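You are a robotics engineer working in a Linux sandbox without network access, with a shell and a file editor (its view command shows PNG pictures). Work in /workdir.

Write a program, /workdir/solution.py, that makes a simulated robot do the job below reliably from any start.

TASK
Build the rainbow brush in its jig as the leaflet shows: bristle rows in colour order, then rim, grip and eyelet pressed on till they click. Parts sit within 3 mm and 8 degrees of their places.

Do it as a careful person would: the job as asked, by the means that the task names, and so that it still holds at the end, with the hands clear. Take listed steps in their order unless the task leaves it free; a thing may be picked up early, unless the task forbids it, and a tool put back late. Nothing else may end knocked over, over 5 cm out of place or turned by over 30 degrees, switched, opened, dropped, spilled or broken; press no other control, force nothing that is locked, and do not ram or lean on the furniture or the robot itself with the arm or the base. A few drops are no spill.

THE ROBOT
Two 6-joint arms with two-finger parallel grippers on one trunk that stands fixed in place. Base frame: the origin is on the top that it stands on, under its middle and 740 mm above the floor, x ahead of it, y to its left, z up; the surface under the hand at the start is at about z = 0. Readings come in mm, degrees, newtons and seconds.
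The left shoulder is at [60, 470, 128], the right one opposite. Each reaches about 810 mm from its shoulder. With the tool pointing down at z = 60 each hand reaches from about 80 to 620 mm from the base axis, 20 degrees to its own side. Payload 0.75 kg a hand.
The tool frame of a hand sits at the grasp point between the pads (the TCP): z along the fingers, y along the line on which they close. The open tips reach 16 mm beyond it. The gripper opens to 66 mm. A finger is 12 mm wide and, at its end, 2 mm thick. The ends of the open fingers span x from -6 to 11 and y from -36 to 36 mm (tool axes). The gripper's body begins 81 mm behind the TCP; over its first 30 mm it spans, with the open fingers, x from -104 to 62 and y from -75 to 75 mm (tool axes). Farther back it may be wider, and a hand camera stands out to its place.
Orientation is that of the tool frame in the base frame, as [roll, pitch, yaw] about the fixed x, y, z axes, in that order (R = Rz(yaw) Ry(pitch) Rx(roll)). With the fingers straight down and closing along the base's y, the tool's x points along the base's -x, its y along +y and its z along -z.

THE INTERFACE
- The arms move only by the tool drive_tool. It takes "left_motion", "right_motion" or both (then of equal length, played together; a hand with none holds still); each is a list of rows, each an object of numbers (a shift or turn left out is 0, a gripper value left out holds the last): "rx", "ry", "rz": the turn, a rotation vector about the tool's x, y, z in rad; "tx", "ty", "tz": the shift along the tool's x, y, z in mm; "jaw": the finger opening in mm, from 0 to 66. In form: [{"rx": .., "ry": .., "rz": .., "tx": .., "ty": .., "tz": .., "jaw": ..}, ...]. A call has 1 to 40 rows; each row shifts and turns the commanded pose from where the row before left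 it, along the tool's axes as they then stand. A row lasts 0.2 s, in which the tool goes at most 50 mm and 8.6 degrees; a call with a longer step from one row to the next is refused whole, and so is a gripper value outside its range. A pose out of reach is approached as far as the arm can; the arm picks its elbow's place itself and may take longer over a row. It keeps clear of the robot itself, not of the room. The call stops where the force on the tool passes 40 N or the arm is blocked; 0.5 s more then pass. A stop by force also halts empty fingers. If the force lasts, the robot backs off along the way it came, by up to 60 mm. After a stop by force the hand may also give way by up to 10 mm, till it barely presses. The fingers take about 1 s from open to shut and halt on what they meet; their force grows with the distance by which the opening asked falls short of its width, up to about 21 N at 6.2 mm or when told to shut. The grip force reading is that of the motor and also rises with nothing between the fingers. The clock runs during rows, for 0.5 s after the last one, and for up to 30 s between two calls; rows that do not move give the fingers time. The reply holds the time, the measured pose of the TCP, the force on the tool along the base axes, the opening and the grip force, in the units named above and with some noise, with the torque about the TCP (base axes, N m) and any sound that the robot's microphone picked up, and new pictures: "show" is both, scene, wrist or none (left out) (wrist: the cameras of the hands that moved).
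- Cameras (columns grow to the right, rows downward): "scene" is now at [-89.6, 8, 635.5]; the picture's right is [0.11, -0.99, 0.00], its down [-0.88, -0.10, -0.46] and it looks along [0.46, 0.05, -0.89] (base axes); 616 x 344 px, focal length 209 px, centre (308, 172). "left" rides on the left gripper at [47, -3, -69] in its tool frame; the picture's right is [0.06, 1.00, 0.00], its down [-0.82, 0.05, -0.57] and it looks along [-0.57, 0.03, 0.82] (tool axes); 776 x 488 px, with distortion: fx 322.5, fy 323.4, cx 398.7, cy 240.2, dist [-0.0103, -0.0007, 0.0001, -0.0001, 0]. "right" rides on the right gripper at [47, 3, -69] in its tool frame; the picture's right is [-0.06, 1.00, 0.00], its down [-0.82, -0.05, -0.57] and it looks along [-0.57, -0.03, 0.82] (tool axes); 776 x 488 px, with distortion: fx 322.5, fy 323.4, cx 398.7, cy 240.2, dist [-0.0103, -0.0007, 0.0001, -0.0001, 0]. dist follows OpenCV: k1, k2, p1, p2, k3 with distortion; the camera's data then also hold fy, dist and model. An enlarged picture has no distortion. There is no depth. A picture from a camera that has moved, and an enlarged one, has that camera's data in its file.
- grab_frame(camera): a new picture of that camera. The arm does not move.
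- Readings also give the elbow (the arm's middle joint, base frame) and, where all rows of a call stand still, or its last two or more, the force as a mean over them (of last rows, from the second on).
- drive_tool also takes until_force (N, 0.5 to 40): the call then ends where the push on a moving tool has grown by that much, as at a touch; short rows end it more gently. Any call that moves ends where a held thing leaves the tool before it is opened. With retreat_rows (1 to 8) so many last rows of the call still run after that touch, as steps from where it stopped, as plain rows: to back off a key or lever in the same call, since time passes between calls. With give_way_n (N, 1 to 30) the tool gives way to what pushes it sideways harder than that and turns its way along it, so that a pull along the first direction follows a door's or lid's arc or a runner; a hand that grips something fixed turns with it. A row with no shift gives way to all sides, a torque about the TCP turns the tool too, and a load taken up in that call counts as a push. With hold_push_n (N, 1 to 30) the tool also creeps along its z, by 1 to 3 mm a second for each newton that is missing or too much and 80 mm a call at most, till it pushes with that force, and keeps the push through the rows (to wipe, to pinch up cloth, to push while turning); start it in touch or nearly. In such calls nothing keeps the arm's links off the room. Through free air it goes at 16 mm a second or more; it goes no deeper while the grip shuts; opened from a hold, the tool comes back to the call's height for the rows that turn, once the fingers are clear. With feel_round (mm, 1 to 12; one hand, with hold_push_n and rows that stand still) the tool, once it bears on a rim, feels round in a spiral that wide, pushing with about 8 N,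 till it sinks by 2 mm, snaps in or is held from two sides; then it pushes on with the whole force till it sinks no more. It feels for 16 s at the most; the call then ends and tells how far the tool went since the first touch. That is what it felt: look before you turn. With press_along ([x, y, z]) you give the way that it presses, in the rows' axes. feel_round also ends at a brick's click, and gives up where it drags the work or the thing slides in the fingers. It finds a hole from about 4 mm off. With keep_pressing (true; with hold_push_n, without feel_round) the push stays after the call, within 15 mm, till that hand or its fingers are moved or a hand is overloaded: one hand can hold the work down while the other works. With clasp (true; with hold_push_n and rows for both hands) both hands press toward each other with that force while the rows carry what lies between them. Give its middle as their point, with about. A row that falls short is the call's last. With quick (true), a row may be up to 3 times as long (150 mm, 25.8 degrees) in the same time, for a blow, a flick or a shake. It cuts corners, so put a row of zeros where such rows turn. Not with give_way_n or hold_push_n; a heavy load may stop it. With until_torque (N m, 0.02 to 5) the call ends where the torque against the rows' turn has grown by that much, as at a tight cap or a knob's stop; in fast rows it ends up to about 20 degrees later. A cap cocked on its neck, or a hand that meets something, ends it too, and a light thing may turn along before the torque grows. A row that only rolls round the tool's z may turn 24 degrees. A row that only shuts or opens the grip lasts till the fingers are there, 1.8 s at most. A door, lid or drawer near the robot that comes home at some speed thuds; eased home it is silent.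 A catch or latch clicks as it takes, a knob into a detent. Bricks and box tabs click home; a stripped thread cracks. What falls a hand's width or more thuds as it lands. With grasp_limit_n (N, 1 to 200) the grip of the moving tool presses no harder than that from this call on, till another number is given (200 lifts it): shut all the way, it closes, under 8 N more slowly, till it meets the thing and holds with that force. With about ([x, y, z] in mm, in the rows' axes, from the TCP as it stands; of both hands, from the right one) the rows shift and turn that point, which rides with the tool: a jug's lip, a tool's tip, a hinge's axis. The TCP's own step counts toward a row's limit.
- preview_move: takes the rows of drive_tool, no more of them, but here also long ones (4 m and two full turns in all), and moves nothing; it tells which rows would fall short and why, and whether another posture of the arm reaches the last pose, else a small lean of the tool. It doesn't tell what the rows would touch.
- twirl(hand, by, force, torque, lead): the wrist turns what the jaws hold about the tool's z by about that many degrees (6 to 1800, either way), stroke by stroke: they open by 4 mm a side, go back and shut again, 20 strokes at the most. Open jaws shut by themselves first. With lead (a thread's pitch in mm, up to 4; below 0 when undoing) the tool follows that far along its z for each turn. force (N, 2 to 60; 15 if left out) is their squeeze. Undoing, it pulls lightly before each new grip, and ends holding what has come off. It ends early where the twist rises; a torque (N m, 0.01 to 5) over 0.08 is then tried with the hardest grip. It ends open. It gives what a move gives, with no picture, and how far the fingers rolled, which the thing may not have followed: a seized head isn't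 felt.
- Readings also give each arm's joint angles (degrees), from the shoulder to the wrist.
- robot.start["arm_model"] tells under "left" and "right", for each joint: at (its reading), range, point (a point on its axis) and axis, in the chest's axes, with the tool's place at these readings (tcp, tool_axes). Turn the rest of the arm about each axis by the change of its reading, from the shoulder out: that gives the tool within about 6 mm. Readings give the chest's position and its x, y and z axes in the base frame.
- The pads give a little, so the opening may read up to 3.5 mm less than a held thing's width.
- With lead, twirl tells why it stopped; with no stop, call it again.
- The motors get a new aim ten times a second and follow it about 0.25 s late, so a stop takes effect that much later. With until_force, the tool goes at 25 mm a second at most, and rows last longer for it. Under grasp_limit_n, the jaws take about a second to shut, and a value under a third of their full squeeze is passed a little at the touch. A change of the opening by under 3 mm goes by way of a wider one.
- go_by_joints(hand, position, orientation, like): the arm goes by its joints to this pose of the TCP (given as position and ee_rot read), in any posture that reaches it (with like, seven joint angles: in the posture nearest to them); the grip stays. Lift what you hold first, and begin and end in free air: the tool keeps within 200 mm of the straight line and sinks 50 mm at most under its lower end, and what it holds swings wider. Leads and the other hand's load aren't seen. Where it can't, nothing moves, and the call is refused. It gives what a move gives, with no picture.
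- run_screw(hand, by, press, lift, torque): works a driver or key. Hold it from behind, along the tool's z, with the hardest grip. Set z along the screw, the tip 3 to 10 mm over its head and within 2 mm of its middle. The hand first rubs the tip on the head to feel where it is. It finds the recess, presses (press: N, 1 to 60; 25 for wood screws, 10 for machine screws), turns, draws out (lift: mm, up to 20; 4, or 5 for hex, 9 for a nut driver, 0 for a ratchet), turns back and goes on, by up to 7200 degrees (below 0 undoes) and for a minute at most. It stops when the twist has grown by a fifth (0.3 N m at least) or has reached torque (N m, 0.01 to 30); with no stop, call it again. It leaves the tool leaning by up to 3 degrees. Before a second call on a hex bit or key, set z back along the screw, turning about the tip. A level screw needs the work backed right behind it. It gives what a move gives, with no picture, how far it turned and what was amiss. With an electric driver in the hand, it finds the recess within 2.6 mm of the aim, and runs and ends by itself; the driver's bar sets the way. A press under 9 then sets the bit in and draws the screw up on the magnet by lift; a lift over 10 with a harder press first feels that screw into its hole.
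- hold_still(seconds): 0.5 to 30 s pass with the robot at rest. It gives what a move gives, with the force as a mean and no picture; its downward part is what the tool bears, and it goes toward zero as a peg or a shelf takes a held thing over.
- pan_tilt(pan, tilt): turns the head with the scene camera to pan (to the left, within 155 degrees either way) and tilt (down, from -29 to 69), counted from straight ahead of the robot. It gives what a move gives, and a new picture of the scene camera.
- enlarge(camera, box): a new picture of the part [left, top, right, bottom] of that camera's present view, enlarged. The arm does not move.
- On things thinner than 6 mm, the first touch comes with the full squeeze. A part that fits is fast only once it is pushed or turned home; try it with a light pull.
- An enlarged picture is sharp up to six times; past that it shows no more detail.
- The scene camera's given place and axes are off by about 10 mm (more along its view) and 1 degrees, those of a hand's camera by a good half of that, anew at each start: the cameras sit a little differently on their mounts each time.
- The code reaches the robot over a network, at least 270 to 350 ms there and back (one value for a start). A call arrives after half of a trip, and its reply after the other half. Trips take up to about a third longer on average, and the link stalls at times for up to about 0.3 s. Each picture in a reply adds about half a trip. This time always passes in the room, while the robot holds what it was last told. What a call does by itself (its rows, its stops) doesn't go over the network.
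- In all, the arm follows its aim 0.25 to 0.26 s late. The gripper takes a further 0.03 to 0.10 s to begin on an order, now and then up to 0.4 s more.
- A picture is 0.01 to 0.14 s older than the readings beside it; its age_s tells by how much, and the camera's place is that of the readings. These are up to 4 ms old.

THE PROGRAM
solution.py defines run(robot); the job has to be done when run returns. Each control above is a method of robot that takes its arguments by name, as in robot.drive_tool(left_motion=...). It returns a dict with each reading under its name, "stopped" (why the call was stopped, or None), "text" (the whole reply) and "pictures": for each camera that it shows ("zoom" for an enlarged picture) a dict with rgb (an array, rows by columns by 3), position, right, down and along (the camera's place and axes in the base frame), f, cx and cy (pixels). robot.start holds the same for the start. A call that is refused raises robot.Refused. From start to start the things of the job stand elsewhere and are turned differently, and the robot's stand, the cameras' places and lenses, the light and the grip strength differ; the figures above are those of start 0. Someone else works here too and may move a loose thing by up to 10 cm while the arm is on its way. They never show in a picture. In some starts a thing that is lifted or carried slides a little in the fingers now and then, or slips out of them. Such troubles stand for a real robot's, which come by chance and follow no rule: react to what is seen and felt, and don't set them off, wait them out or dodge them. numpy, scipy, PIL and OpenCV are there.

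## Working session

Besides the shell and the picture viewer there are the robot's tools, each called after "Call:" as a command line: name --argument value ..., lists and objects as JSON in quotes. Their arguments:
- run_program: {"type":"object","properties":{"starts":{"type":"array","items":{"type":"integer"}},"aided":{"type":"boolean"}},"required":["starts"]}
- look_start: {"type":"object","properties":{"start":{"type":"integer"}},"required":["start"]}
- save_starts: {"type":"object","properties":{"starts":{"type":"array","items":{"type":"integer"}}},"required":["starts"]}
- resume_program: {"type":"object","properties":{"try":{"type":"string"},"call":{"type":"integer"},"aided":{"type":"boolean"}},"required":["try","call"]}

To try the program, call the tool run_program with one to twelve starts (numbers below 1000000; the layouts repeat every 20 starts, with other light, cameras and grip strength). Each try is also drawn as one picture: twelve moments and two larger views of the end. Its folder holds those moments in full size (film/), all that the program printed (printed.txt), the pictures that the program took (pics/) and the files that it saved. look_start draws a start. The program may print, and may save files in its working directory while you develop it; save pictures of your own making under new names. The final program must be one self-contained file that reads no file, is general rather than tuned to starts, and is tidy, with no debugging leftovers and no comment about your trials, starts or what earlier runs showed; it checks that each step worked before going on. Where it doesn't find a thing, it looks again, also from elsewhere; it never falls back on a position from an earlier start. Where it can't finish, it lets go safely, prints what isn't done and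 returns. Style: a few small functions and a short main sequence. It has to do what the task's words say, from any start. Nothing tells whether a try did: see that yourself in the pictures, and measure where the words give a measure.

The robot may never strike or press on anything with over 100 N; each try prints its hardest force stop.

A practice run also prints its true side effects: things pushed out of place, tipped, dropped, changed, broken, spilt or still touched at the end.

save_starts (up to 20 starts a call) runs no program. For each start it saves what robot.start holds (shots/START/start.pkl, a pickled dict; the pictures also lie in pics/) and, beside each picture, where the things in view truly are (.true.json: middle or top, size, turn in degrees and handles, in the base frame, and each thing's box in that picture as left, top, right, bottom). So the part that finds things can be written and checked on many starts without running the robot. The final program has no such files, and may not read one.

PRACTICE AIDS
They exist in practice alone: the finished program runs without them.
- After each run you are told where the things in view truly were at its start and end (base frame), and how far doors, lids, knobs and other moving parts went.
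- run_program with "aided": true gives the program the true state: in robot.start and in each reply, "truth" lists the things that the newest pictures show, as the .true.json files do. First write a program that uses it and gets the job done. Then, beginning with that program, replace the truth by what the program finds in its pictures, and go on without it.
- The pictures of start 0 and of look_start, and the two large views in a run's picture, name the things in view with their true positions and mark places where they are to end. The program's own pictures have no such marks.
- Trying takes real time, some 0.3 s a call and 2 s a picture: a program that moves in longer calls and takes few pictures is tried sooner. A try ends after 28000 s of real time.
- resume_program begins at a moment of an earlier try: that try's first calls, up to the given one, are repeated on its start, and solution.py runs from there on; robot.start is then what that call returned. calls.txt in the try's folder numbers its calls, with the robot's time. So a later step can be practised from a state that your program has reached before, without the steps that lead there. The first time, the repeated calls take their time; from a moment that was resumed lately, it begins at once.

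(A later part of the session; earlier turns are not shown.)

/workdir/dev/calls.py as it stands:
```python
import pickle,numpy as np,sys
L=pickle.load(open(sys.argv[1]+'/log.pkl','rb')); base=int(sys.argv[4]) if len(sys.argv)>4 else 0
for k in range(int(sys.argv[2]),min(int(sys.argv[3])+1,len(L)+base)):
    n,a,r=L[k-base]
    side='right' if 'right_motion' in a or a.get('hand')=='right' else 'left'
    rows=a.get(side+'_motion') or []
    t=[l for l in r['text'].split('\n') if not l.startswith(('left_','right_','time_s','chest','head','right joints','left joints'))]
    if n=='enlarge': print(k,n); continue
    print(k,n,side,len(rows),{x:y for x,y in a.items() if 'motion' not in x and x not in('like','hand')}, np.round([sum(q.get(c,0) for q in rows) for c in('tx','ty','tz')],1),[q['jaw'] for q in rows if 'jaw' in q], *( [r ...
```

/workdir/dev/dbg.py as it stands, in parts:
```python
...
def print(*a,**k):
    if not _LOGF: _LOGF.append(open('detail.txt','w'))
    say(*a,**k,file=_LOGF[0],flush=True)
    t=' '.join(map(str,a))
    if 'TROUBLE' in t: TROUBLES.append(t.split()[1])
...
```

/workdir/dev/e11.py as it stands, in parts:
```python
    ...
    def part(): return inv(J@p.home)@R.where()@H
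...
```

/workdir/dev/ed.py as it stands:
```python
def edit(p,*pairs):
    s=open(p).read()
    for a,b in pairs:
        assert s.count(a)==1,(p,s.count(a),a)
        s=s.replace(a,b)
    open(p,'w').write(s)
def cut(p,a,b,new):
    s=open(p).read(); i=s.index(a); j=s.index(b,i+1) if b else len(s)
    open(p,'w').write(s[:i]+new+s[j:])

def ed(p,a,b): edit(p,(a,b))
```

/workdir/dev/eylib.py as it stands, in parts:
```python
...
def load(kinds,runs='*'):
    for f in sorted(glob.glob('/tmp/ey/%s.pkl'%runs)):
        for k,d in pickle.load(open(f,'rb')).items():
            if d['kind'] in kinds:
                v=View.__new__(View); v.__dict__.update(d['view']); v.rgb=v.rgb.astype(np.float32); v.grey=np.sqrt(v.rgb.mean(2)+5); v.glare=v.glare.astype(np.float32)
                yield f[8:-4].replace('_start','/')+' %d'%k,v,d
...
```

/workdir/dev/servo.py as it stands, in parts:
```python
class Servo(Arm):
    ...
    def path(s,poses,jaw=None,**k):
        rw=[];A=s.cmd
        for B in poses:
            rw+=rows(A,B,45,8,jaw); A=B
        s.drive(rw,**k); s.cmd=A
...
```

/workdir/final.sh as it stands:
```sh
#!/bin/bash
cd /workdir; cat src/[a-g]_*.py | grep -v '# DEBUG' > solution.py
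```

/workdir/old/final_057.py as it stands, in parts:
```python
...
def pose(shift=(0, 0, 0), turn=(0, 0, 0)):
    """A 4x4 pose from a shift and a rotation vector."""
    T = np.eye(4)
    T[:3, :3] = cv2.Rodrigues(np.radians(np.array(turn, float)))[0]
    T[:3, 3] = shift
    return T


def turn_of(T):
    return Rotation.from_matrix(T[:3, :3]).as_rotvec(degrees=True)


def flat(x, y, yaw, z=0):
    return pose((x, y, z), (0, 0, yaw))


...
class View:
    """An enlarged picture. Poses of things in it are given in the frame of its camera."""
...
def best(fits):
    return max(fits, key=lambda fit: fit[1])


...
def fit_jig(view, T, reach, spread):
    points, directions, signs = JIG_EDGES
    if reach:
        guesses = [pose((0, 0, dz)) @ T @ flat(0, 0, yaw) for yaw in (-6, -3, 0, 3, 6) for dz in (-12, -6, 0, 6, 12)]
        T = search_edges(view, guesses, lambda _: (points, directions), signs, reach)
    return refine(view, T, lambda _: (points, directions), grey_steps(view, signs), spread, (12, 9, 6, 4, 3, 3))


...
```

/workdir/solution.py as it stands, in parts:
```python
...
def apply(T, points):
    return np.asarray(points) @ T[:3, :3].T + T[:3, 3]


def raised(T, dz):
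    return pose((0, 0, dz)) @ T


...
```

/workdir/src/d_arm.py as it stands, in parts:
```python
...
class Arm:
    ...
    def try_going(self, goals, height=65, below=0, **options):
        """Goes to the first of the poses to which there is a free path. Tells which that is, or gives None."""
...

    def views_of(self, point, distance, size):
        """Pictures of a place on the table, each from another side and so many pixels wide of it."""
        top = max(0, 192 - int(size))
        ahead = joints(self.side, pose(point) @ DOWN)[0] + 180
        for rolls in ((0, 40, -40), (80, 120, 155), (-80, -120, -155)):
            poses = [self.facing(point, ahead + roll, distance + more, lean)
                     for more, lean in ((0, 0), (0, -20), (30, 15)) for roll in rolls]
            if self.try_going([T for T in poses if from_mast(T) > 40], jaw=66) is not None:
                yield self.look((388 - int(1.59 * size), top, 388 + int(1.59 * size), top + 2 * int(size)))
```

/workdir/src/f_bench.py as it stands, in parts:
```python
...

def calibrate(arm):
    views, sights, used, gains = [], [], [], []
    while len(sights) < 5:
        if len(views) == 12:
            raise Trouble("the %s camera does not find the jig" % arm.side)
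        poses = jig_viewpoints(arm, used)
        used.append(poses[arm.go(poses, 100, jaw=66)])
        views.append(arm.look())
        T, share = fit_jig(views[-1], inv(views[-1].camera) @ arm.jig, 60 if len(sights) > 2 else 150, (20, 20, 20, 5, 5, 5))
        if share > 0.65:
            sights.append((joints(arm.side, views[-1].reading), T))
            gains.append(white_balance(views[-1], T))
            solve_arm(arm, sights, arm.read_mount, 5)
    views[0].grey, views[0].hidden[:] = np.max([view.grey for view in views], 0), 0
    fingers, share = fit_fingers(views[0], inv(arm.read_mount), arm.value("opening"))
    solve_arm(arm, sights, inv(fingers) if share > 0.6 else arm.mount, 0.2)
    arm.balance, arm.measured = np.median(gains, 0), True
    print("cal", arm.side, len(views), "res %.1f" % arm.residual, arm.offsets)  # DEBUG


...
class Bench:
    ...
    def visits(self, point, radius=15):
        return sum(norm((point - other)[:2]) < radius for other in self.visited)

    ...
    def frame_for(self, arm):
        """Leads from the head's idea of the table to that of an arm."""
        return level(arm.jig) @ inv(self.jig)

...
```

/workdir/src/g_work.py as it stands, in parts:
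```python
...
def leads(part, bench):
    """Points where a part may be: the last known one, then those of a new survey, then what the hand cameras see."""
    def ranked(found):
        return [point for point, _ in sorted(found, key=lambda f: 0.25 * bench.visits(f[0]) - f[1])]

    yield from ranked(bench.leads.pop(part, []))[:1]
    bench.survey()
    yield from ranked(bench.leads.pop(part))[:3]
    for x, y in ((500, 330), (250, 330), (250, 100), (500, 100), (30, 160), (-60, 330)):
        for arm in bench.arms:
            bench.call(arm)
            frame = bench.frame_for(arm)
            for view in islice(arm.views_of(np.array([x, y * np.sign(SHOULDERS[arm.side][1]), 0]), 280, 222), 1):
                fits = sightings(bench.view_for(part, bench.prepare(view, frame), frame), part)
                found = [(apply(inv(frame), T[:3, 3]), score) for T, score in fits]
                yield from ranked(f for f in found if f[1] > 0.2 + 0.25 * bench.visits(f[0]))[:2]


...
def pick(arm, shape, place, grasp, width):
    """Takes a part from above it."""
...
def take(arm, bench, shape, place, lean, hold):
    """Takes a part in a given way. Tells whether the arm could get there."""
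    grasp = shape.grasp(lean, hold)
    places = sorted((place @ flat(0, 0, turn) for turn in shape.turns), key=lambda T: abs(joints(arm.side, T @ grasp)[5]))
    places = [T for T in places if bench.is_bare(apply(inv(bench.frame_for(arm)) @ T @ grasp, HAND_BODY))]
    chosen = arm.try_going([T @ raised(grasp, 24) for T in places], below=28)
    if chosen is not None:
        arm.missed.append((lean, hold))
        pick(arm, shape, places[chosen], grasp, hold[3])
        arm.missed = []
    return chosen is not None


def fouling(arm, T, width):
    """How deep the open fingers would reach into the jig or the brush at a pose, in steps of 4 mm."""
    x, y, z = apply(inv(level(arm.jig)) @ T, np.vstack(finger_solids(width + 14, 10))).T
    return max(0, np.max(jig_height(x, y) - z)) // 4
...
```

View /workdir/v/a.jpg

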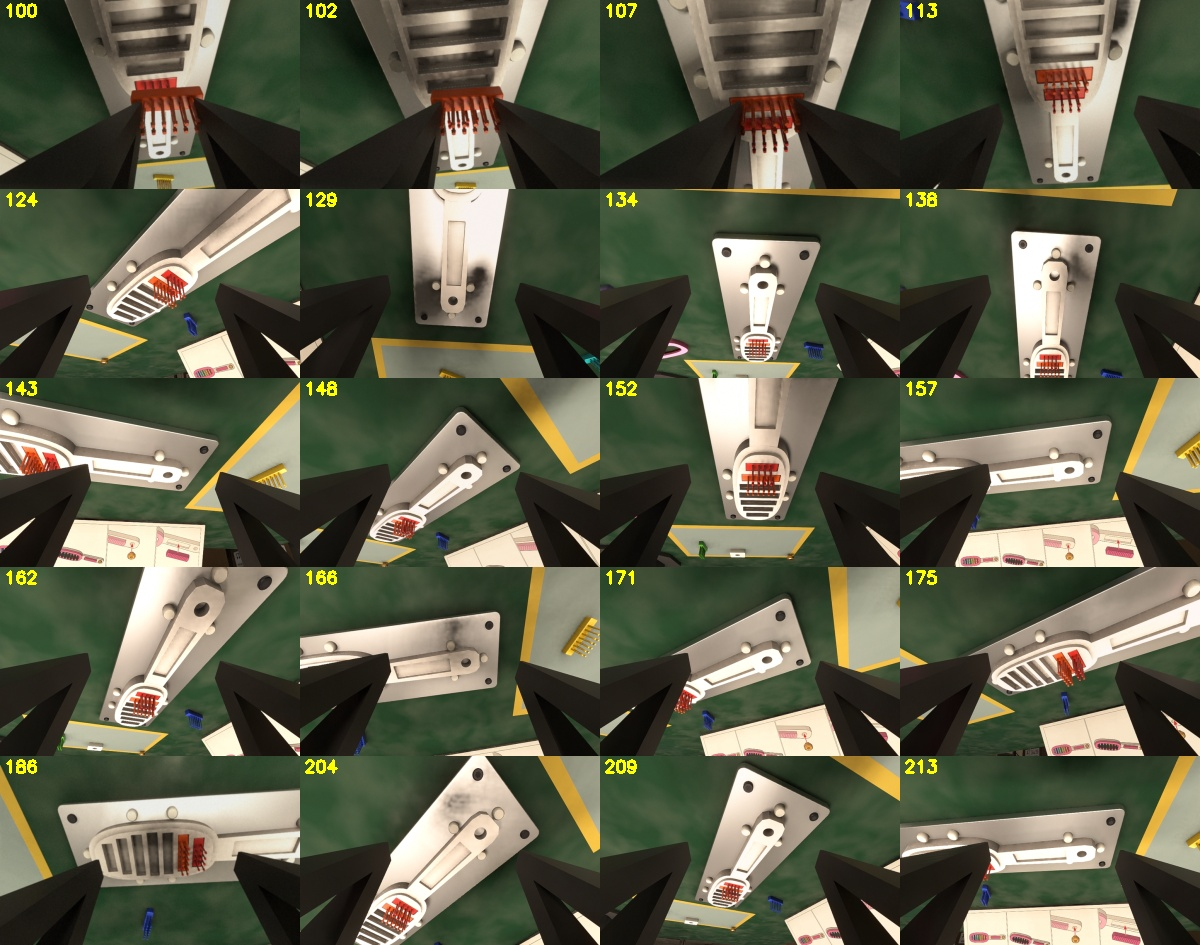

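Call:
run_program --starts '[316,354,313]' --aided true

```text
start 316: the program ran to its end; ended at 695 s after 469 calls; force stops 0; side effects: none; picture: runs/059_start316/film.png
truly, at the start (base frame, mm): red bristle row middle [393.0, 64.0, 14.0], turned 69.0 degrees; orange bristle row middle [76.0, -285.0, 14.0], turned -76.0 degrees; yellow bristle row middle [363.0, 147.0, 14.0], turned -114.0 degrees; green bristle row middle [260.0, -359.0, 14.0], turned 2.0 degrees; teal bristle row middle [155.0, 92.0, 14.0], turned 116.0 degrees; blue bristle row middle [477.0, -155.0, 14.0], turned 75.0 degrees; purple bristle row middle [180.0, -21.0, 14.0], turned -76.0 degrees; brush rim middle [177.0, -196.0, 5.0], turned -151.0 degrees; handle grip middle [161.0, -81.0, 6.0], turned 62.0 degrees; brush body middle [370.0, -86.0, 16.0], turned -90.0 degrees; eyelet stand middle [335.0, -400.0, 5.0], turned -90.0 degrees; leaflet middle [651.0, -44.0, 133.0], turned -87.0 degrees
truly, at the end (base frame, mm): red bristle row middle [371.0, -98.0, 29.0], turned 91.0 degrees; orange bristle row middle [370.0, -112.0, 29.0], turned -90.0 degrees; yellow bristle row middle [370.0, -127.0, 29.0], turned -89.0 degrees; green bristle row middle [370.0, -141.0, 29.0], turned 90.0 degrees; teal bristle row middle [371.0, -155.0, 29.0], turned 90.0 degrees; blue bristle row middle [371.0, -169.0, 29.0], turned 90.0 degrees; brush rim middle [371.0, -141.0, 25.0], turned -89.0 degrees; handle grip middle [370.0, -34.0, 21.0], turned 90.0 degrees; hanging eyelet middle [369.0, 14.0, 20.0], turned -78.0 degrees; eyelet stand middle [335.0, -400.0, 5.0], turned -90.0 degrees
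fitted 10 calls 469
troubles 368

start 354: the program ran to its end; ended at 1032 s after 649 calls; force stops 0; side effects: none; picture: runs/059_start354/film.png
truly, at the start (base frame, mm): red bristle row middle [314.0, 170.0, 14.0], turned 73.0 degrees; orange bristle row middle [215.0, 78.0, 14.0], turned 170.0 degrees; yellow bristle row middle [271.0, 412.0, 14.0], turned -136.0 degrees; green bristle row middle [183.0, -368.0, 14.0], turned 85.0 degrees; teal bristle row middle [113.0, 269.0, 14.0], turned -41.0 degrees; blue bristle row middle [408.0, -126.0, 14.0], turned 92.0 degrees; purple bristle row middle [273.0, 284.0, 14.0], turned 54.0 degrees; brush rim middle [122.0, -198.0, 5.0], turned -99.0 degrees; handle grip middle [218.0, -34.0, 6.0], turned -96.0 degrees; eyelet stand middle [285.0, -300.0, 5.0], turned -90.0 degrees
truly, at the end (base frame, mm): red bristle row middle [321.0, 2.0, 29.0], turned 90.0 degrees; orange bristle row middle [321.0, -13.0, 29.0], turned -90.0 degrees; yellow bristle row middle [321.0, -26.0, 29.0], turned -90.0 degrees; green bristle row middle [321.0, -40.0, 29.0], turned -90.0 degrees; teal bristle row middle [321.0, -55.0, 29.0], turned 90.0 degrees; blue bristle row middle [321.0, -69.0, 29.0], turned 90.0 degrees; purple bristle row middle [321.0, -82.0, 29.0], turned -90.0 degrees; brush rim middle [321.0, -41.0, 25.0], turned -90.0 degrees; handle grip middle [321.0, 66.0, 21.0], turned -90.0 degrees; hanging eyelet middle [320.0, 114.0, 20.0], turned 16.0 degrees; eyelet stand middle [285.0, -300.0, 5.0], turned -90.0 degrees
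fitted 10 calls 649
troubles 294 495

start 313: the program ran to its end; ended at 931 s after 613 calls; force stops 0; side effects: none; picture: runs/059_start313/film.png
truly, at the start (base frame, mm): red bristle row middle [247.0, 11.0, 14.0], turned -27.0 degrees; orange bristle row middle [99.0, -156.0, 14.0], turned 165.0 degrees; yellow bristle row middle [213.0, 94.0, 14.0], turned -17.0 degrees; green bristle row middle [344.0, -351.0, 14.0], turned -5.0 degrees; teal bristle row middle [51.0, 91.0, 14.0], turned 134.0 degrees; blue bristle row middle [2.0, -79.0, 14.0], turned -152.0 degrees; purple bristle row middle [255.0, 348.0, 14.0], turned -80.0 degrees; brush rim middle [138.0, -321.0, 5.0], turned 170.0 degrees; handle grip middle [91.0, -4.0, 6.0], turned 172.0 degrees; hanging eyelet middle [6.0, -327.0, 7.0], turned 169.0 degrees; leaflet middle [390.0, 2.0, 133.0], turned -88.0 degrees; brush body middle [170.0, -86.0, 16.0], turned -90.0 degrees
truly, at the end (base frame, mm): red bristle row middle [171.0, -98.0, 29.0], turned -90.0 degrees; orange bristle row middle [171.0, -112.0, 29.0], turned 90.0 degrees; yellow bristle row middle [171.0, -126.0, 29.0], turned 91.0 degrees; green bristle row middle [171.0, -140.0, 29.0], turned 90.0 degrees; teal bristle row middle [171.0, -154.0, 29.0], turned -89.0 degrees; blue bristle row middle [171.0, -168.0, 29.0], turned -90.0 degrees; purple bristle row middle [171.0, -182.0, 29.0], turned 90.0 degrees; brush rim middle [171.0, -140.0, 25.0], turned 90.0 degrees; handle grip middle [170.0, -33.0, 21.0], turned -90.0 degrees; hanging eyelet middle [170.0, 15.0, 20.0], turned 139.0 degrees; eyelet stand middle [135.0, -400.0, 5.0], turned -90.0 degrees
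fitted 10 calls 613
troubles
```

```bash
cd /workdir; cp old/final_057.py solution.py
```

```text
(no output)
```

```bash
cd /workdir; cmp solution.py old/final_057.py && echo same; grep -B12 "^cal" runs/059_start316/detail.txt | grep "jig\|^cal" | cut -c1-110 | sed 's/  */ /g'; grep -h -A1 "^Trying" runs/059_start316/detail.txt runs/059_start354/detail.txt | cut -c1-170; python3 dev/calls.py runs/059_start354 278 296 | cut -c1-330; echo; grep -h "^cal" runs/05[0-9]_*/detail.txt | awk '{print $2,$3}' | sort | uniq -c
```

```text
same
 #12 jig 0.88 [378. -94.6 -15.3 0.6 -0.4 -89.9]
 #12 jig 0.29 [377.8 -94.8 -15.7 -0.6 -0.8 89.9]
 #17 jig 0.88 [369.1 -73.9 12.3 2.4 -2.1 -90.5]
 #21 jig 0.88 [358.1 -87.2 3.1 0.5 0.7 -91.2]
 #25 jig 0.86 [358.9 -86.4 -1.1 -0.1 -0.3 -89.2]
 #29 jig 0.92 [361.5 -83. -0.2 0. -0.1 -89.6]
 #33 jig 0.84 [361.1 -83.4 -0.6 0. -0.1 -89.6]
cal right 5 res 4.9 [ 0.08 -0.62 0.7 1.27 1.34 -0.55]
 #97 jig 0.87 [360.5 -81.2 0.4 -0.4 0. -90. ]
 #106 jig 0.42 [ 364. -106.3 -0.9 -0.7 -2. -88.2]
 #110 jig 0.79 [ 363.8 -106. 16.2 -3. -1.6 -90.2]
 #114 jig 0.92 [370. -80.1 2.1 -1.8 -1. -89.6]
 #118 jig 0.92 [368.4 -82. 0.1 -0.6 0.6 -90.3]
 #122 jig 0.80 [370.7 -85.4 2.7 -0.5 -0.4 -89. ]
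 #126 jig 0.81 [372.7 -82.2 0.9 0.1 -0.3 -89.3]
cal left 6 res 6.2 [ 0. 0.34 -0.1 3.38 2.09 -0.7 ]
Trying the handle grip again: the right arm does not get where it is sent
  TROUBLE 368 [([386.0, -45.0, 25.0], 89.0, 4)]
--
Trying the teal bristle row again: the left arm was stopped in row 23 (left hand): the held thing left the tool; the commanded pose is now the measured one
  TROUBLE 294 [([245.0, 44.0, 14.0], 0.0, 0)]
--
Trying the brush rim again: the brush rim is not where it was
  TROUBLE 495 [([55.0, -229.0, 5.0], -102.0, 0)]
278 grab_frame left 0 {'camera': 'scene'} [0 0 0] [] taken
279 go_by_joints left 0 {'position': [225.29678481021597, 559.7141358667386, 319.3141902801319], 'orientation': [-178.51316999026216, -1.8762714711016328, -150.99972074079474]} [0 0 0] [] [225.5, 559.9, 316.1] [-29.8, -27.8, 0.0, 99.5, 1.4, 111.0, -0.4] [1.3, -0.4, 0.0] 
280 preview_move left 1 {} [ 219.9 -150.6  224.9] [] every row is in reach
281 preview_move left 21 {} [  41.8 -326.3  222.2] [] every row is in reach
282 drive_tool left 23 {} [  41.8 -326.3  222.2] [66.0] [104.9, 313.3, 103.6] [72.5, -31.7, 0.0, 143.5, 1.4, 70.7, 0.0] [0.8, 1.8, 1.1] 
283 enlarge
284 preview_move left 1 {} [-36.7   5.6  77.9] [] every row is in reach
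285 preview_move left 17 {} [-46.2  -7.3  73.4] [] every row is in reach
286 drive_tool left 14 {} [-36.1  -2.3  50.2] [] [117.5, 280.2, 53.8] [71.9, -16.9, 0.0, 143.5, 1.4, 56.9, 30.7] [-0.8, 0.5, 2.3] 
287 enlarge
288 drive_tool left 1 {} [0. 0. 0.] [42.519999999999996] [117.6, 280.6, 53.4] [71.8, -16.9, 0.0, 143.6, 1.5, 56.8, 30.5] [-0.3, -1.6, 0.7] 
289 drive_tool left 5 {} [-1.5  0.5 18.9] [] [118.8, 281.2, 34.8] [71.8, -13.9, 0.0, 145.5, 1.2, 51.9, 31.1] [1.0, 0.4, 1.5] 
290 drive_tool left 4 {} [-0.9 -3.2  2.1] [] [118.2, 278.7, 33.1] [71.9, -13.6, 0.0, 145.7, 1.5, 50.9, 31.1] [-0.4, 0.4, 1.8] 
291 drive_tool left 1 {} [0. 0. 0.] [0.0] [118.0, 278.3, 33.0] [71.9, -13.6, 0.0, 145.7, 1.6, 50.7, 31.1] [0.0, -1.0, 1.4] 
292 preview_move left 1 {} [-253.8  -83.   -20.1] [] every row is in reach
293 preview_move left 26 {} [-212.7 -163.9  -17.6] [] every row is in reach
294 drive_tool left 23 {} [-208.  -156.8  -21.9] [] [251.9, 52.4, 45.4] [64.7, 28.0, 0.0, 85.6, 1.6, 68.9, 64.7] [1.3, -1.6, 2.2] stopped in row 23 (left hand): the held thing left the tool; the commanded pose is now the measured one
295 drive_tool left 3 {} [0 0 0] [] [251.9, 52.4, 45.4] [64.7, 28.0, 0.0, 85.6, 1.6, 68.9, 64.7] [0.0, 0.1, 2.0] 
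296 drive_tool left 3 {} [0. 0. 0.] [] [252.0, 52.3, 45.4] [64.7, 28.0, 0.0, 85.6, 1.6, 68.8, 64.7] [-0.5, -0.6, 1.3] 

      1 left 10
     19 left 5
      4 left 6
      2 left 7
      1 left 9
     23 right 5
      3 right 6
      1 right 9
```

```bash
cd /workdir; cat > /tmp/c1.py <<'E'
import sys,json,glob,numpy as np,cv2,importlib.util,time
sp=importlib.util.spec_from_file_location('S','/workdir/old/final_057.py'); S=importlib.util.module_from_spec(sp); sp.loader.exec_module(S)
from numpy.linalg import inv
np.set_printoptions(suppress=True,precision=1,linewidth=200)
jig=S.flat(361.5,-83,-89.8)
for n in (124,129,134,138,143,148,152,157,162,166,171,175,204,209,213):
    j=json.load(open('runs/058_start316/pics/%03d_zoom.json'%n)); j['rgb']=cv2.imread('runs/058_start316/pics/%03d_zoom.png'%n)[...,::-1]
    v=S.View(j); T0=inv(v.camera)@jig
    T,sh=S.fit_jig(v,T0,150,(20,20,20,5,5,5))
    alt=S.best(S.fit_jig(v,T0@S.pose((dx,dy,0)),150,(20,20,20,5,5,5)) for dx in(-14,0,14) for dy in (0,))
    W=v.camera@T; W2=v.camera@alt[0]
    print(n,'%.2f'%sh,np.r_[W[:3,3],S.turn_of(W)],'| %.2f'%alt[1],np.r_[W2[:3,3],S.turn_of(W2)])
E
python3 /tmp/c1.py
```

```text
124 0.55 [355.7 -96.3   8.   -4.   -1.2 -89. ] | 0.82 [355.3 -94.2   8.7  -4.7  -2.  -89.6]
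129 0.51 [363.7 -99.   15.6  -2.2  -2.8 -90.3] | 0.82 [ 363.8 -106.    16.    -2.2   -2.3  -90.1]
134 0.33 [ 373.8 -130.7   10.     1.9    0.5  -89.1] | 0.39 [373.7 -99.4  14.4   1.5   1.8 -87.7]
138 0.41 [ 361.2 -110.    11.8    0.6    0.9  -88.8] | 0.88 [359.7 -97.7  18.9  -5.1  -2.4 -89.9]
143 0.71 [ 348.6 -101.6    3.5   -4.3   -0.9  -90.4] | 0.71 [ 348.6 -101.6    3.5   -4.3   -0.9  -90.4]
148 0.38 [ 373.9 -129.2    4.2    2.1   -0.4  -84.5] | 0.40 [ 377.  -134.1    1.5    2.9   -0.3  -83.8]
152 0.31 [ 367.3 -109.1    6.5    1.6    0.7  -88.5] | 0.33 [ 367.1 -105.9    8.3    1.3    1.   -88.2]
157 0.38 [348.9 -98.4   6.1  -4.   -0.9 -89.5] | 0.38 [348.7 -98.4   6.3  -4.1  -1.  -89.6]
162 0.33 [ 372.1 -117.9    3.8    4.1   -0.9  -86.5] | 0.34 [ 367.1 -110.7   10.     0.1    1.   -87.4]
166 0.45 [ 355.2 -103.6   14.8   -3.9   -2.2  -89.7] | 0.45 [ 355.2 -103.6   14.7   -3.9   -2.2  -89.7]
171 0.27 [ 361.7 -106.8    4.6   -0.9    0.3  -85.1] | 0.32 [360.  -94.7   4.7  -1.    0.2 -85.7]
175 0.81 [352.1 -97.1   4.   -4.4  -1.6 -90.3] | 0.81 [352.1 -97.1   4.   -4.4  -1.6 -90.3]
204 0.34 [ 362.6 -110.4    8.4    0.8    0.9  -86.6] | 0.35 [ 365.6 -119.1    2.9    3.1    0.4  -86.1]
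209 0.38 [ 375.9 -125.     9.1    3.6    0.2  -86.2] | 0.38 [ 375.9 -125.     9.1    3.6    0.2  -86.2]
213 0.33 [352.1 -98.6   5.2  -3.4  -1.2 -89.1] | 0.40 [349.2 -98.7   8.   -4.4  -1.5 -89.8]
```

```bash
cd /workdir; cat >> /tmp/c1.py <<'E'
print()
for n in (124,129,134,138,143,148,152,157,162,166,171,175,204,209,213):
    j=json.load(open('runs/058_start316/pics/%03d_zoom.json'%n)); j['rgb']=cv2.imread('runs/058_start316/pics/%03d_zoom.png'%n)[...,::-1]
    v=S.View(j); T0=inv(v.camera)@jig; t=time.time()
    turns=[(0,0,0)]+[s*a for a in np.eye(3)[:2] for s in(-4,4)]+[(a,b,0) for a in(-4,4) for b in(-4,4)]
    fits=[S.fit_jig(v,S.pose(turn=u)@T0,150,(20,20,20,5,5,5)) for u in turns]
    W=v.camera@S.best(fits)[0]
    print(n,' '.join('%.2f'%f[1] for f in fits),np.r_[W[:3,3],S.turn_of(W)],'%.1fs'%(time.time()-t))
E
python3 /tmp/c1.py | tail -15
```

```text
124 0.55 0.82 0.28 0.47 0.31 0.82 0.56 0.22 0.31 [355.3 -94.2   8.7  -4.7  -2.  -89.6] 18.3s
129 0.51 0.51 0.82 0.52 0.50 0.52 0.46 0.82 0.82 [ 363.8 -106.    16.1   -2.2   -2.4  -90.1] 11.1s
134 0.33 0.86 0.34 0.35 0.37 0.86 0.86 0.31 0.34 [372.8 -89.8  23.3  -3.6  -3.2 -88. ] 22.6s
138 0.41 0.87 0.29 0.40 0.40 0.88 0.87 0.26 0.29 [359.7 -97.7  18.9  -5.2  -2.4 -89.9] 18.8s
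143 0.71 0.35 0.71 0.65 0.41 0.20 0.35 0.71 0.32 [ 348.5 -101.6    3.5   -4.3   -0.9  -90.4] 17.4s
148 0.38 0.79 0.32 0.40 0.39 0.79 0.39 0.28 0.33 [358.4 -92.6  18.5  -4.3  -2.6 -88.9] 23.2s
152 0.31 0.85 0.28 0.26 0.25 0.62 0.57 0.25 0.29 [365.7 -92.4  14.5  -4.7  -2.7 -88.8] 17.6s
157 0.38 0.22 0.21 0.39 0.23 0.25 0.25 0.22 0.16 [348.2 -98.4   6.8  -4.4  -1.2 -89.9] 21.0s
162 0.33 0.84 0.29 0.23 0.31 0.84 0.53 0.27 0.30 [363.6 -91.5  17.4  -4.3  -2.9 -88.6] 21.1s
166 0.45 0.45 0.45 0.45 0.44 0.45 0.44 0.38 0.24 [ 355.2 -103.6   14.9   -4.1   -2.3  -89.8] 20.7s
171 0.27 0.40 0.22 0.28 0.23 0.40 0.31 0.22 0.21 [351.5 -95.2  12.7  -4.4  -1.9 -89.5] 20.6s
175 0.81 0.57 0.35 0.81 0.81 0.81 0.53 0.35 0.35 [352.1 -97.1   4.   -4.4  -1.7 -90.3] 19.3s
204 0.34 0.78 0.33 0.36 0.34 0.79 0.26 0.29 0.24 [357.7 -98.   17.1  -4.9  -2.7 -89.6] 20.6s
209 0.38 0.82 0.30 0.29 0.42 0.83 0.83 0.29 0.30 [367.9 -90.   22.3  -3.7  -3.  -88.1] 21.2s
213 0.33 0.25 0.24 0.40 0.24 0.27 0.22 0.23 0.18 [349.2 -98.7   8.   -4.4  -1.5 -89.8] 23.3s
```

```bash
cd /workdir; cat > /tmp/p3.py <<'E'
import sys; sys.path.insert(0,'dev')
from ed import *
A='src/d_arm.py'; G='src/g_work.py'; F='src/f_bench.py'
ed(F,'''def calibrate(arm):
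''','''def sight_jig(view, guess, reach):
    """The jig in the picture of a camera that may be turned by some degrees from where it is read."""
    fits = []
    for turn in ((0, 0, 0), (-4, 0, 0), (4, 0, 0), (0, -4, 0), (0, 4, 0)):
        if not fits or best(fits)[1] < 0.75:
            fits.append(fit_jig(view, pose(turn=turn) @ inv(view.camera) @ guess, reach, (20, 20, 20, 5, 5, 5)))
    return best(fits)


def calibrate(arm):
''')
ed(F,'''        T, share = fit_jig(views[-1], inv(views[-1].camera) @ arm.jig, 60 if len(sights) > 2 else 150, (20, 20, 20, 5, 5, 5))
''','''        T, share = sight_jig(views[-1], arm.jig, 60 if len(sights) > 2 else 150)
''')
ed(G,'''    chosen = arm.try_going([T @ raised(grasp, 24) for T in places], below=28)
    if chosen is not None:
        arm.missed.append((lean, hold))
        pick(arm, shape, places[chosen], grasp, hold[3])
        arm.missed = []
    return chosen is not None
''','''    arm.missed.append((lean, hold))
    chosen = arm.try_going([T @ raised(grasp, 24) for T in places], below=28)
    if chosen is None:
        arm.missed.pop()
        return False
    pick(arm, shape, places[chosen], grasp, hold[3])
    arm.missed = []
    return True
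''')
ed(A,'''    def views_of(self, point, distance, size):
        """Pictures of a place on the table, each from another side and so many pixels wide of it."""''','''    def views_of(self, point, distance, size, first=0):
        """Pictures of a place on the table, each from another of three sides and so many pixels wide of it."""''')
ed(A,'''        for rolls in ((0, 40, -40), (80, 120, 155), (-80, -120, -155)):
''','''        for rolls in np.roll(((0, 40, -40), (80, 120, 155), (-80, -120, -155)), -first, 0):
''')
ed(G,'''    frame = bench.frame_for(arm)
    point = apply(frame, point)
    for view in islice(arm.views_of(point, 190, max(100, 0.85 * part.size.max() + 50)), 2):
''','''    frame, first = bench.frame_for(arm), bench.visits(point) // 3
    point = apply(frame, point)
    for view in islice(arm.views_of(point, 190, max(100, 0.85 * part.size.max() + 50), first), 2):
''')
E
python3 /tmp/p3.py && ./final.sh && python3 -c "import solution" && cp solution.py old/final_060.py && rm -rf old/src_060 && cp -r src old/src_060; diff old/final_057.py solution.py; python3 - <<'E'
import sys,json,numpy as np,cv2
sys.path.insert(0,'/workdir'); import solution as S
for n in (124,134,152):
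    j=json.load(open('/workdir/runs/058_start316/pics/%03d_zoom.json'%n)); j['rgb']=cv2.imread('/workdir/runs/058_start316/pics/%03d_zoom.png'%n)[...,::-1]
    print(n, round(S.sight_jig(S.View(j),S.flat(361.5,-83,-89.8),150)[1],2))
print(np.roll(((0, 40, -40), (80, 120, 155), (-80, -120, -155)), -np.int64(1), 0))
E
```

```text
801,802c801,802
<     def views_of(self, point, distance, size):
<         """Pictures of a place on the table, each from another side and so many pixels wide of it."""
---
>     def views_of(self, point, distance, size, first=0):
>         """Pictures of a place on the table, each from another of three sides and so many pixels wide of it."""
805c805
<         for rolls in ((0, 40, -40), (80, 120, 155), (-80, -120, -155)):
---
>         for rolls in np.roll(((0, 40, -40), (80, 120, 155), (-80, -120, -155)), -first, 0):
969a970,978
> def sight_jig(view, guess, reach):
>     """The jig in the picture of a camera that may be turned by some degrees from where it is read."""
>     fits = []
>     for turn in ((0, 0, 0), (-4, 0, 0), (4, 0, 0), (0, -4, 0), (0, 4, 0)):
>         if not fits or best(fits)[1] < 0.75:
>             fits.append(fit_jig(view, pose(turn=turn) @ inv(view.camera) @ guess, reach, (20, 20, 20, 5, 5, 5)))
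>     return best(fits)
> 
> 
978c987
<         T, share = fit_jig(views[-1], inv(views[-1].camera) @ arm.jig, 60 if len(sights) > 2 else 150, (20, 20, 20, 5, 5, 5))
---
>         T, share = sight_jig(views[-1], arm.jig, 60 if len(sights) > 2 else 150)
1158c1167
<     frame = bench.frame_for(arm)
---
>     frame, first = bench.frame_for(arm), bench.visits(point) // 3
1160c1169
<     for view in islice(arm.views_of(point, 190, max(100, 0.85 * part.size.max() + 50)), 2):
---
>     for view in islice(arm.views_of(point, 190, max(100, 0.85 * part.size.max() + 50), first), 2):
1210a1220
>     arm.missed.append((lean, hold))
1212,1216c1222,1227
<     if chosen is not None:
<         arm.missed.append((lean, hold))
<         pick(arm, shape, places[chosen], grasp, hold[3])
<         arm.missed = []
<     return chosen is not None
---
>     if chosen is None:
>         arm.missed.pop()
>         return False
>     pick(arm, shape, places[chosen], grasp, hold[3])
>     arm.missed = []
>     return True
124 0.82
134 0.86
152 0.85
[[  80  120  155]
 [ -80 -120 -155]
 [   0   40  -40]]
```

Call:
run_program --starts '[4100,4101,4102,4103,4104,4105,4106,4107,4108,4109]'

```text
start 4100: the program ran to its end; ended at 937 s after 620 calls; force stops 0; side effects: none; picture: runs/060_start4100/film.png
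truly, at the start (base frame, mm): red bristle row middle [241.0, 36.0, 14.0], turned 180.0 degrees; orange bristle row middle [238.0, -242.0, 14.0], turned 178.0 degrees; yellow bristle row middle [276.0, 296.0, 14.0], turned 49.0 degrees; green bristle row middle [453.0, -212.0, 14.0], turned -57.0 degrees; teal bristle row middle [271.0, -27.0, 14.0], turned 146.0 degrees; blue bristle row middle [484.0, -405.0, 14.0], turned 165.0 degrees; purple bristle row middle [336.0, 206.0, 14.0], turned -51.0 degrees; brush rim middle [134.0, -335.0, 5.0], turned 134.0 degrees; handle grip middle [493.0, 150.0, 6.0], turned -155.0 degrees; hanging eyelet middle [341.0, -295.0, 7.0], turned 63.0 degrees; brush body middle [370.0, -86.0, 16.0], turned -90.0 degrees; leaflet middle [616.0, -133.0, 133.0], turned -96.0 degrees; eyelet stand middle [335.0, -400.0, 5.0], turned -90.0 degrees
truly, at the end (base frame, mm): red bristle row middle [369.0, -99.0, 29.0], turned -91.0 degrees; orange bristle row middle [369.0, -113.0, 29.0], turned -91.0 degrees; yellow bristle row middle [369.0, -126.0, 29.0], turned -91.0 degrees; green bristle row middle [369.0, -141.0, 29.0], turned 89.0 degrees; teal bristle row middle [369.0, -155.0, 29.0], turned 89.0 degrees; blue bristle row middle [369.0, -169.0, 29.0], turned -91.0 degrees; purple bristle row middle [369.0, -183.0, 29.0], turned -91.0 degrees; brush rim middle [369.0, -141.0, 25.0], turned -90.0 degrees; handle grip middle [370.0, -34.0, 21.0], turned 90.0 degrees; hanging eyelet middle [371.0, 14.0, 20.0], turned 126.0 degrees; eyelet stand middle [335.0, -400.0, 5.0], turned -90.0 degrees
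Trying the handle grip again: the fingers have missed the handle grip
The brush is built.

start 4101: the program ran to its end; ended at 813 s after 475 calls; force stops 0; side effects: none; picture: runs/060_start4101/film.png
truly, at the start (base frame, mm): red bristle row middle [142.0, -16.0, 14.0], turned -159.0 degrees; orange bristle row middle [278.0, -386.0, 14.0], turned 141.0 degrees; yellow bristle row middle [433.0, 186.0, 14.0], turned -65.0 degrees; green bristle row middle [545.0, -475.0, 14.0], turned 103.0 degrees; teal bristle row middle [494.0, 190.0, 14.0], turned 161.0 degrees; blue bristle row middle [418.0, -352.0, 14.0], turned -70.0 degrees; purple bristle row middle [515.0, -24.0, 14.0], turned 62.0 degrees; brush rim middle [224.0, -104.0, 5.0], turned 94.0 degrees; handle grip middle [190.0, 115.0, 6.0], turned -13.0 degrees; hanging eyelet middle [456.0, -161.0, 7.0], turned -96.0 degrees; brush body middle [370.0, -86.0, 16.0], turned -90.0 degrees; eyelet stand middle [335.0, -400.0, 5.0], turned -90.0 degrees; leaflet middle [663.0, 29.0, 133.0], turned -91.0 degrees
truly, at the end (base frame, mm): yellow bristle row middle [369.0, -126.0, 29.0], turned -91.0 degrees; green bristle row middle [369.0, -140.0, 29.0], turned -91.0 degrees; teal bristle row middle [369.0, -154.0, 29.0], turned -91.0 degrees; blue bristle row middle [369.0, -168.0, 29.0], turned 89.0 degrees; brush rim middle [369.0, -140.0, 25.0], turned 89.0 degrees; handle grip middle [370.0, -33.0, 21.0], turned -90.0 degrees; hanging eyelet middle [370.0, 15.0, 20.0], turned -43.0 degrees; eyelet stand middle [335.0, -400.0, 5.0], turned -90.0 degrees
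The brush is built.

start 4102: the program ran to its end; ended at 832 s after 514 calls; force stops 0; side effects: none; picture: runs/060_start4102/film.png
truly, at the start (base frame, mm): red bristle row middle [165.0, 134.0, 14.0], turned 99.0 degrees; orange bristle row middle [516.0, -261.0, 14.0], turned -26.0 degrees; yellow bristle row middle [397.0, 382.0, 14.0], turned 68.0 degrees; green bristle row middle [392.0, -120.0, 14.0], turned 45.0 degrees; teal bristle row middle [103.0, 19.0, 14.0], turned 2.0 degrees; blue bristle row middle [435.0, -31.0, 14.0], turned 75.0 degrees; purple bristle row middle [246.0, 452.0, 14.0], turned 47.0 degrees; brush rim middle [255.0, -153.0, 5.0], turned 174.0 degrees; handle grip middle [374.0, 184.0, 6.0], turned -29.0 degrees; hanging eyelet middle [281.0, -233.0, 7.0], turned -31.0 degrees; eyelet stand middle [285.0, -300.0, 5.0], turned -90.0 degrees; brush body middle [320.0, 14.0, 16.0], turned -90.0 degrees
truly, at the end (base frame, mm): orange bristle row middle [320.0, -12.0, 29.0], turned 90.0 degrees; yellow bristle row middle [320.0, -25.0, 29.0], turned 90.0 degrees; green bristle row middle [320.0, -39.0, 29.0], turned 89.0 degrees; teal bristle row middle [319.0, -54.0, 29.0], turned 90.0 degrees; blue bristle row middle [319.0, -68.0, 29.0], turned 90.0 degrees; purple bristle row middle [319.0, -82.0, 29.0], turned 90.0 degrees; brush rim middle [319.0, -40.0, 25.0], turned -90.0 degrees; handle grip middle [320.0, 67.0, 21.0], turned -90.0 degrees; hanging eyelet middle [321.0, 115.0, 20.0], turned 180.0 degrees; eyelet stand middle [285.0, -300.0, 5.0], turned -90.0 degrees
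The brush is built.

start 4103: the program ran to its end; ended at 795 s after 491 calls; force stops 0; side effects: none; picture: runs/060_start4103/film.png
truly, at the start (base frame, mm): red bristle row middle [40.0, 189.0, 14.0], turned 69.0 degrees; orange bristle row middle [416.0, -116.0, 14.0], turned 124.0 degrees; yellow bristle row middle [164.0, 29.0, 14.0], turned -40.0 degrees; green bristle row middle [69.0, -103.0, 14.0], turned -125.0 degrees; teal bristle row middle [412.0, -55.0, 14.0], turned -118.0 degrees; blue bristle row middle [203.0, -117.0, 14.0], turned -58.0 degrees; purple bristle row middle [371.0, 165.0, 14.0], turned -154.0 degrees; brush rim middle [218.0, -216.0, 5.0], turned 2.0 degrees; handle grip middle [114.0, 185.0, 6.0], turned -31.0 degrees; hanging eyelet middle [85.0, -57.0, 7.0], turned 177.0 degrees; brush body middle [320.0, -36.0, 16.0], turned -90.0 degrees; leaflet middle [597.0, -47.0, 133.0], turned -93.0 degrees; eyelet stand middle [285.0, -350.0, 5.0], turned -90.0 degrees
truly, at the end (base frame, mm): orange bristle row middle [320.0, -62.0, 29.0], turned 90.0 degrees; teal bristle row middle [319.0, -104.0, 29.0], turned -90.0 degrees; purple bristle row middle [319.0, -132.0, 29.0], turned 90.0 degrees; brush rim middle [319.0, -90.0, 25.0], turned 90.0 degrees; handle grip middle [320.0, 17.0, 21.0], turned -90.0 degrees; hanging eyelet middle [320.0, 65.0, 20.0], turned 178.0 degrees; eyelet stand middle [285.0, -350.0, 5.0], turned -90.0 degrees
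Trying the handle grip again: the fingers have missed the handle grip
The brush is built.

start 4104: the program ran to its end; ended at 871 s after 525 calls; force stops 0; side effects: none; picture: runs/060_start4104/film.png
truly, at the start (base frame, mm): red bristle row middle [288.0, 299.0, 14.0], turned -21.0 degrees; orange bristle row middle [296.0, -283.0, 14.0], turned 52.0 degrees; yellow bristle row middle [151.0, -57.0, 14.0], turned -23.0 degrees; green bristle row middle [290.0, -62.0, 14.0], turned -123.0 degrees; teal bristle row middle [499.0, 235.0, 14.0], turned 169.0 degrees; blue bristle row middle [204.0, -324.0, 14.0], turned -50.0 degrees; purple bristle row middle [325.0, 239.0, 14.0], turned 114.0 degrees; brush rim middle [172.0, -165.0, 5.0], turned 133.0 degrees; handle grip middle [441.0, 106.0, 6.0], turned -98.0 degrees; hanging eyelet middle [523.0, -80.0, 7.0], turned 100.0 degrees; brush body middle [370.0, -86.0, 16.0], turned -90.0 degrees; leaflet middle [661.0, -33.0, 133.0], turned -89.0 degrees; eyelet stand middle [335.0, -400.0, 5.0], turned -90.0 degrees
truly, at the end (base frame, mm): red bristle row middle [369.0, -98.0, 29.0], turned -90.0 degrees; green bristle row middle [369.0, -140.0, 29.0], turned -90.0 degrees; teal bristle row middle [369.0, -154.0, 29.0], turned -90.0 degrees; purple bristle row middle [369.0, -182.0, 29.0], turned 90.0 degrees; brush rim middle [369.0, -140.0, 25.0], turned 90.0 degrees; handle grip middle [370.0, -33.0, 21.0], turned -90.0 degrees; hanging eyelet middle [370.0, 15.0, 20.0], turned -78.0 degrees; eyelet stand middle [335.0, -400.0, 5.0], turned -90.0 degrees
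The brush is built.

start 4105: the program ran to its end; ended at 657 s after 444 calls; force stops 0; side effects: none; picture: runs/060_start4105/film.png
truly, at the start (base frame, mm): red bristle row middle [246.0, 74.0, 14.0], turned 142.0 degrees; orange bristle row middle [457.0, -320.0, 14.0], turned 119.0 degrees; yellow bristle row middle [405.0, 282.0, 14.0], turned -127.0 degrees; green bristle row middle [447.0, -240.0, 14.0], turned 16.0 degrees; teal bristle row middle [256.0, 122.0, 14.0], turned 83.0 degrees; blue bristle row middle [410.0, -357.0, 14.0], turned 153.0 degrees; purple bristle row middle [322.0, 68.0, 14.0], turned -134.0 degrees; brush rim middle [393.0, -497.0, 5.0], turned -2.0 degrees; handle grip middle [194.0, -38.0, 6.0], turned 113.0 degrees; hanging eyelet middle [193.0, -216.0, 7.0], turned -32.0 degrees; brush body middle [370.0, -86.0, 16.0], turned -90.0 degrees; leaflet middle [651.0, -111.0, 133.0], turned -88.0 degrees; eyelet stand middle [335.0, -400.0, 5.0], turned -90.0 degrees
truly, at the end (base frame, mm): red bristle row middle [371.0, -99.0, 29.0], turned 90.0 degrees; orange bristle row middle [371.0, -112.0, 29.0], turned -89.0 degrees; yellow bristle row middle [371.0, -126.0, 29.0], turned 90.0 degrees; green bristle row middle [371.0, -141.0, 29.0], turned 90.0 degrees; teal bristle row middle [371.0, -155.0, 29.0], turned 90.0 degrees; blue bristle row middle [371.0, -168.0, 29.0], turned -90.0 degrees; purple bristle row middle [371.0, -182.0, 29.0], turned -90.0 degrees; brush rim middle [371.0, -140.0, 25.0], turned 90.0 degrees; handle grip middle [370.0, -33.0, 21.0], turned 90.0 degrees; hanging eyelet middle [370.0, 15.0, 20.0], turned -2.0 degrees; eyelet stand middle [335.0, -400.0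, 5.0], turned -90.0 degrees
The brush is built.

start 4106: the program ran to its end; ended at 785 s after 506 calls; force stops 0; side effects: none; picture: runs/060_start4106/film.png
truly, at the start (base frame, mm): red bristle row middle [311.0, 169.0, 14.0], turned -149.0 degrees; orange bristle row middle [453.0, -25.0, 14.0], turned 110.0 degrees; yellow bristle row middle [205.0, 114.0, 14.0], turned 162.0 degrees; green bristle row middle [470.0, -202.0, 14.0], turned -120.0 degrees; teal bristle row middle [228.0, 46.0, 14.0], turned -115.0 degrees; purple bristle row middle [408.0, 201.0, 14.0], turned 133.0 degrees; brush rim middle [259.0, -176.0, 5.0], turned -97.0 degrees; handle grip middle [408.0, 105.0, 6.0], turned 68.0 degrees; hanging eyelet middle [393.0, -323.0, 7.0], turned -96.0 degrees; brush body middle [370.0, -86.0, 16.0], turned -90.0 degrees; leaflet middle [651.0, -15.0, 133.0], turned -90.0 degrees; eyelet stand middle [335.0, -400.0, 5.0], turned -90.0 degrees
truly, at the end (base frame, mm): red bristle row middle [369.0, -99.0, 29.0], turned 90.0 degrees; orange bristle row middle [369.0, -113.0, 29.0], turned 90.0 degrees; yellow bristle row middle [369.0, -127.0, 29.0], turned -90.0 degrees; green bristle row middle [369.0, -141.0, 29.0], turned -90.0 degrees; teal bristle row middle [369.0, -155.0, 29.0], turned -90.0 degrees; blue bristle row middle [369.0, -169.0, 29.0], turned -90.0 degrees; purple bristle row middle [369.0, -183.0, 29.0], turned 90.0 degrees; brush rim middle [369.0, -141.0, 25.0], turned -90.0 degrees; handle grip middle [370.0, -34.0, 21.0], turned 90.0 degrees; hanging eyelet middle [370.0, 14.0, 20.0], turned -45.0 degrees; eyelet stand middle [335.0, -400.0, 5.0], turned -90.0 degrees
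The brush is built.

start 4107: the program ran to its end; ended at 727 s after 455 calls; force stops 0; side effects: none; picture: runs/060_start4107/film.png
truly, at the start (base frame, mm): red bristle row middle [292.0, 227.0, 14.0], turned -140.0 degrees; orange bristle row middle [329.0, -255.0, 14.0], turned -107.0 degrees; yellow bristle row middle [52.0, 84.0, 14.0], turned 4.0 degrees; green bristle row middle [137.0, -318.0, 14.0], turned -69.0 degrees; teal bristle row middle [240.0, 135.0, 14.0], turned -167.0 degrees; blue bristle row middle [191.0, -85.0, 14.0], turned 30.0 degrees; purple bristle row middle [96.0, 24.0, 14.0], turned -4.0 degrees; brush rim middle [128.0, -218.0, 5.0], turned 100.0 degrees; handle grip middle [261.0, 27.0, 6.0], turned 92.0 degrees; brush body middle [320.0, -36.0, 16.0], turned -90.0 degrees; leaflet middle [551.0, -28.0, 133.0], turned -105.0 degrees; eyelet stand middle [285.0, -350.0, 5.0], turned -90.0 degrees
truly, at the end (base frame, mm): red bristle row middle [320.0, -49.0, 29.0], turned 90.0 degrees; teal bristle row middle [319.0, -104.0, 29.0], turned 90.0 degrees; brush rim middle [319.0, -91.0, 25.0], turned 89.0 degrees; handle grip middle [320.0, 16.0, 21.0], turned 90.0 degrees; hanging eyelet middle [320.0, 64.0, 20.0], turned 46.0 degrees; eyelet stand middle [285.0, -350.0, 5.0], turned -90.0 degrees
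The brush is built.

start 4108: the program ran to its end; ended at 1007 s after 619 calls; force stops 0; side effects: none; picture: runs/060_start4108/film.png
truly, at the start (base frame, mm): red bristle row middle [113.0, 80.0, 14.0], turned -52.0 degrees; orange bristle row middle [350.0, -20.0, 14.0], turned 58.0 degrees; yellow bristle row middle [498.0, 291.0, 14.0], turned 71.0 degrees; green bristle row middle [138.0, -140.0, 14.0], turned -106.0 degrees; teal bristle row middle [600.0, 223.0, 14.0], turned -172.0 degrees; blue bristle row middle [495.0, -17.0, 14.0], turned 169.0 degrees; purple bristle row middle [424.0, 117.0, 14.0], turned -97.0 degrees; brush rim middle [532.0, -462.0, 5.0], turned -153.0 degrees; handle grip middle [250.0, -88.0, 6.0], turned 54.0 degrees; hanging eyelet middle [242.0, -171.0, 7.0], turned 170.0 degrees; brush body middle [420.0, -36.0, 16.0], turned -90.0 degrees; leaflet middle [685.0, -40.0, 133.0], turned -95.0 degrees; eyelet stand middle [385.0, -350.0, 5.0], turned -90.0 degrees
truly, at the end (base frame, mm): red bristle row middle [420.0, -48.0, 29.0], turned -90.0 degrees; orange bristle row middle [420.0, -62.0, 29.0], turned 90.0 degrees; yellow bristle row middle [420.0, -76.0, 29.0], turned -90.0 degrees; green bristle row middle [420.0, -90.0, 29.0], turned 90.0 degrees; teal bristle row middle [420.0, -104.0, 29.0], turned -90.0 degrees; blue bristle row middle [420.0, -118.0, 29.0], turned -90.0 degrees; purple bristle row middle [420.0, -132.0, 29.0], turned 89.0 degrees; brush rim middle [420.0, -90.0, 25.0], turned -90.0 degrees; handle grip middle [420.0, 17.0, 21.0], turned 90.0 degrees; hanging eyelet middle [420.0, 65.0, 20.0], turned 18.0 degrees; eyelet stand middle [385.0, -350.0, 5.0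], turned -90.0 degrees
Trying the green bristle row again: the right arm does not get where it is sent
Trying the hanging eyelet again: the right arm was stopped in row 32 (right hand): the held thing left the tool; the commanded pose is now the measured one
The brush is built.

start 4109: the program ran to its end; ended at 768 s after 478 calls; force stops 0; side effects: none; picture: runs/060_start4109/film.png
truly, at the start (base frame, mm): red bristle row middle [154.0, -22.0, 14.0], turned 68.0 degrees; orange bristle row middle [458.0, -427.0, 14.0], turned 81.0 degrees; yellow bristle row middle [479.0, 268.0, 14.0], turned 19.0 degrees; green bristle row middle [347.0, -354.0, 14.0], turned -79.0 degrees; teal bristle row middle [303.0, -14.0, 14.0], turned -33.0 degrees; blue bristle row middle [166.0, -139.0, 14.0], turned -43.0 degrees; purple bristle row middle [269.0, 182.0, 14.0], turned -114.0 degrees; brush rim middle [249.0, -371.0, 5.0], turned -80.0 degrees; handle grip middle [448.0, 0.0, 6.0], turned -69.0 degrees; hanging eyelet middle [276.0, -278.0, 7.0], turned -158.0 degrees; brush body middle [370.0, -86.0, 16.0], turned -90.0 degrees; leaflet middle [649.0, -7.0, 133.0], turned -90.0 degrees; eyelet stand middle [335.0, -400.0, 5.0], turned -90.0 degrees
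truly, at the end (base frame, mm): orange bristle row middle [370.0, -113.0, 29.0], turned 90.0 degrees; yellow bristle row middle [371.0, -126.0, 29.0], turned -90.0 degrees; green bristle row middle [371.0, -141.0, 29.0], turned -89.0 degrees; teal bristle row middle [371.0, -155.0, 29.0], turned -89.0 degrees; blue bristle row middle [371.0, -169.0, 29.0], turned -89.0 degrees; purple bristle row middle [371.0, -183.0, 29.0], turned -90.0 degrees; brush rim middle [371.0, -141.0, 25.0], turned -90.0 degrees; handle grip middle [370.0, -34.0, 21.0], turned 91.0 degrees; hanging eyelet middle [369.0, 14.0, 20.0], turned -111.0 degrees; eyelet stand middle [335.0, -400.0, 5.0], turned -90.0 degrees
The brush is built.
```

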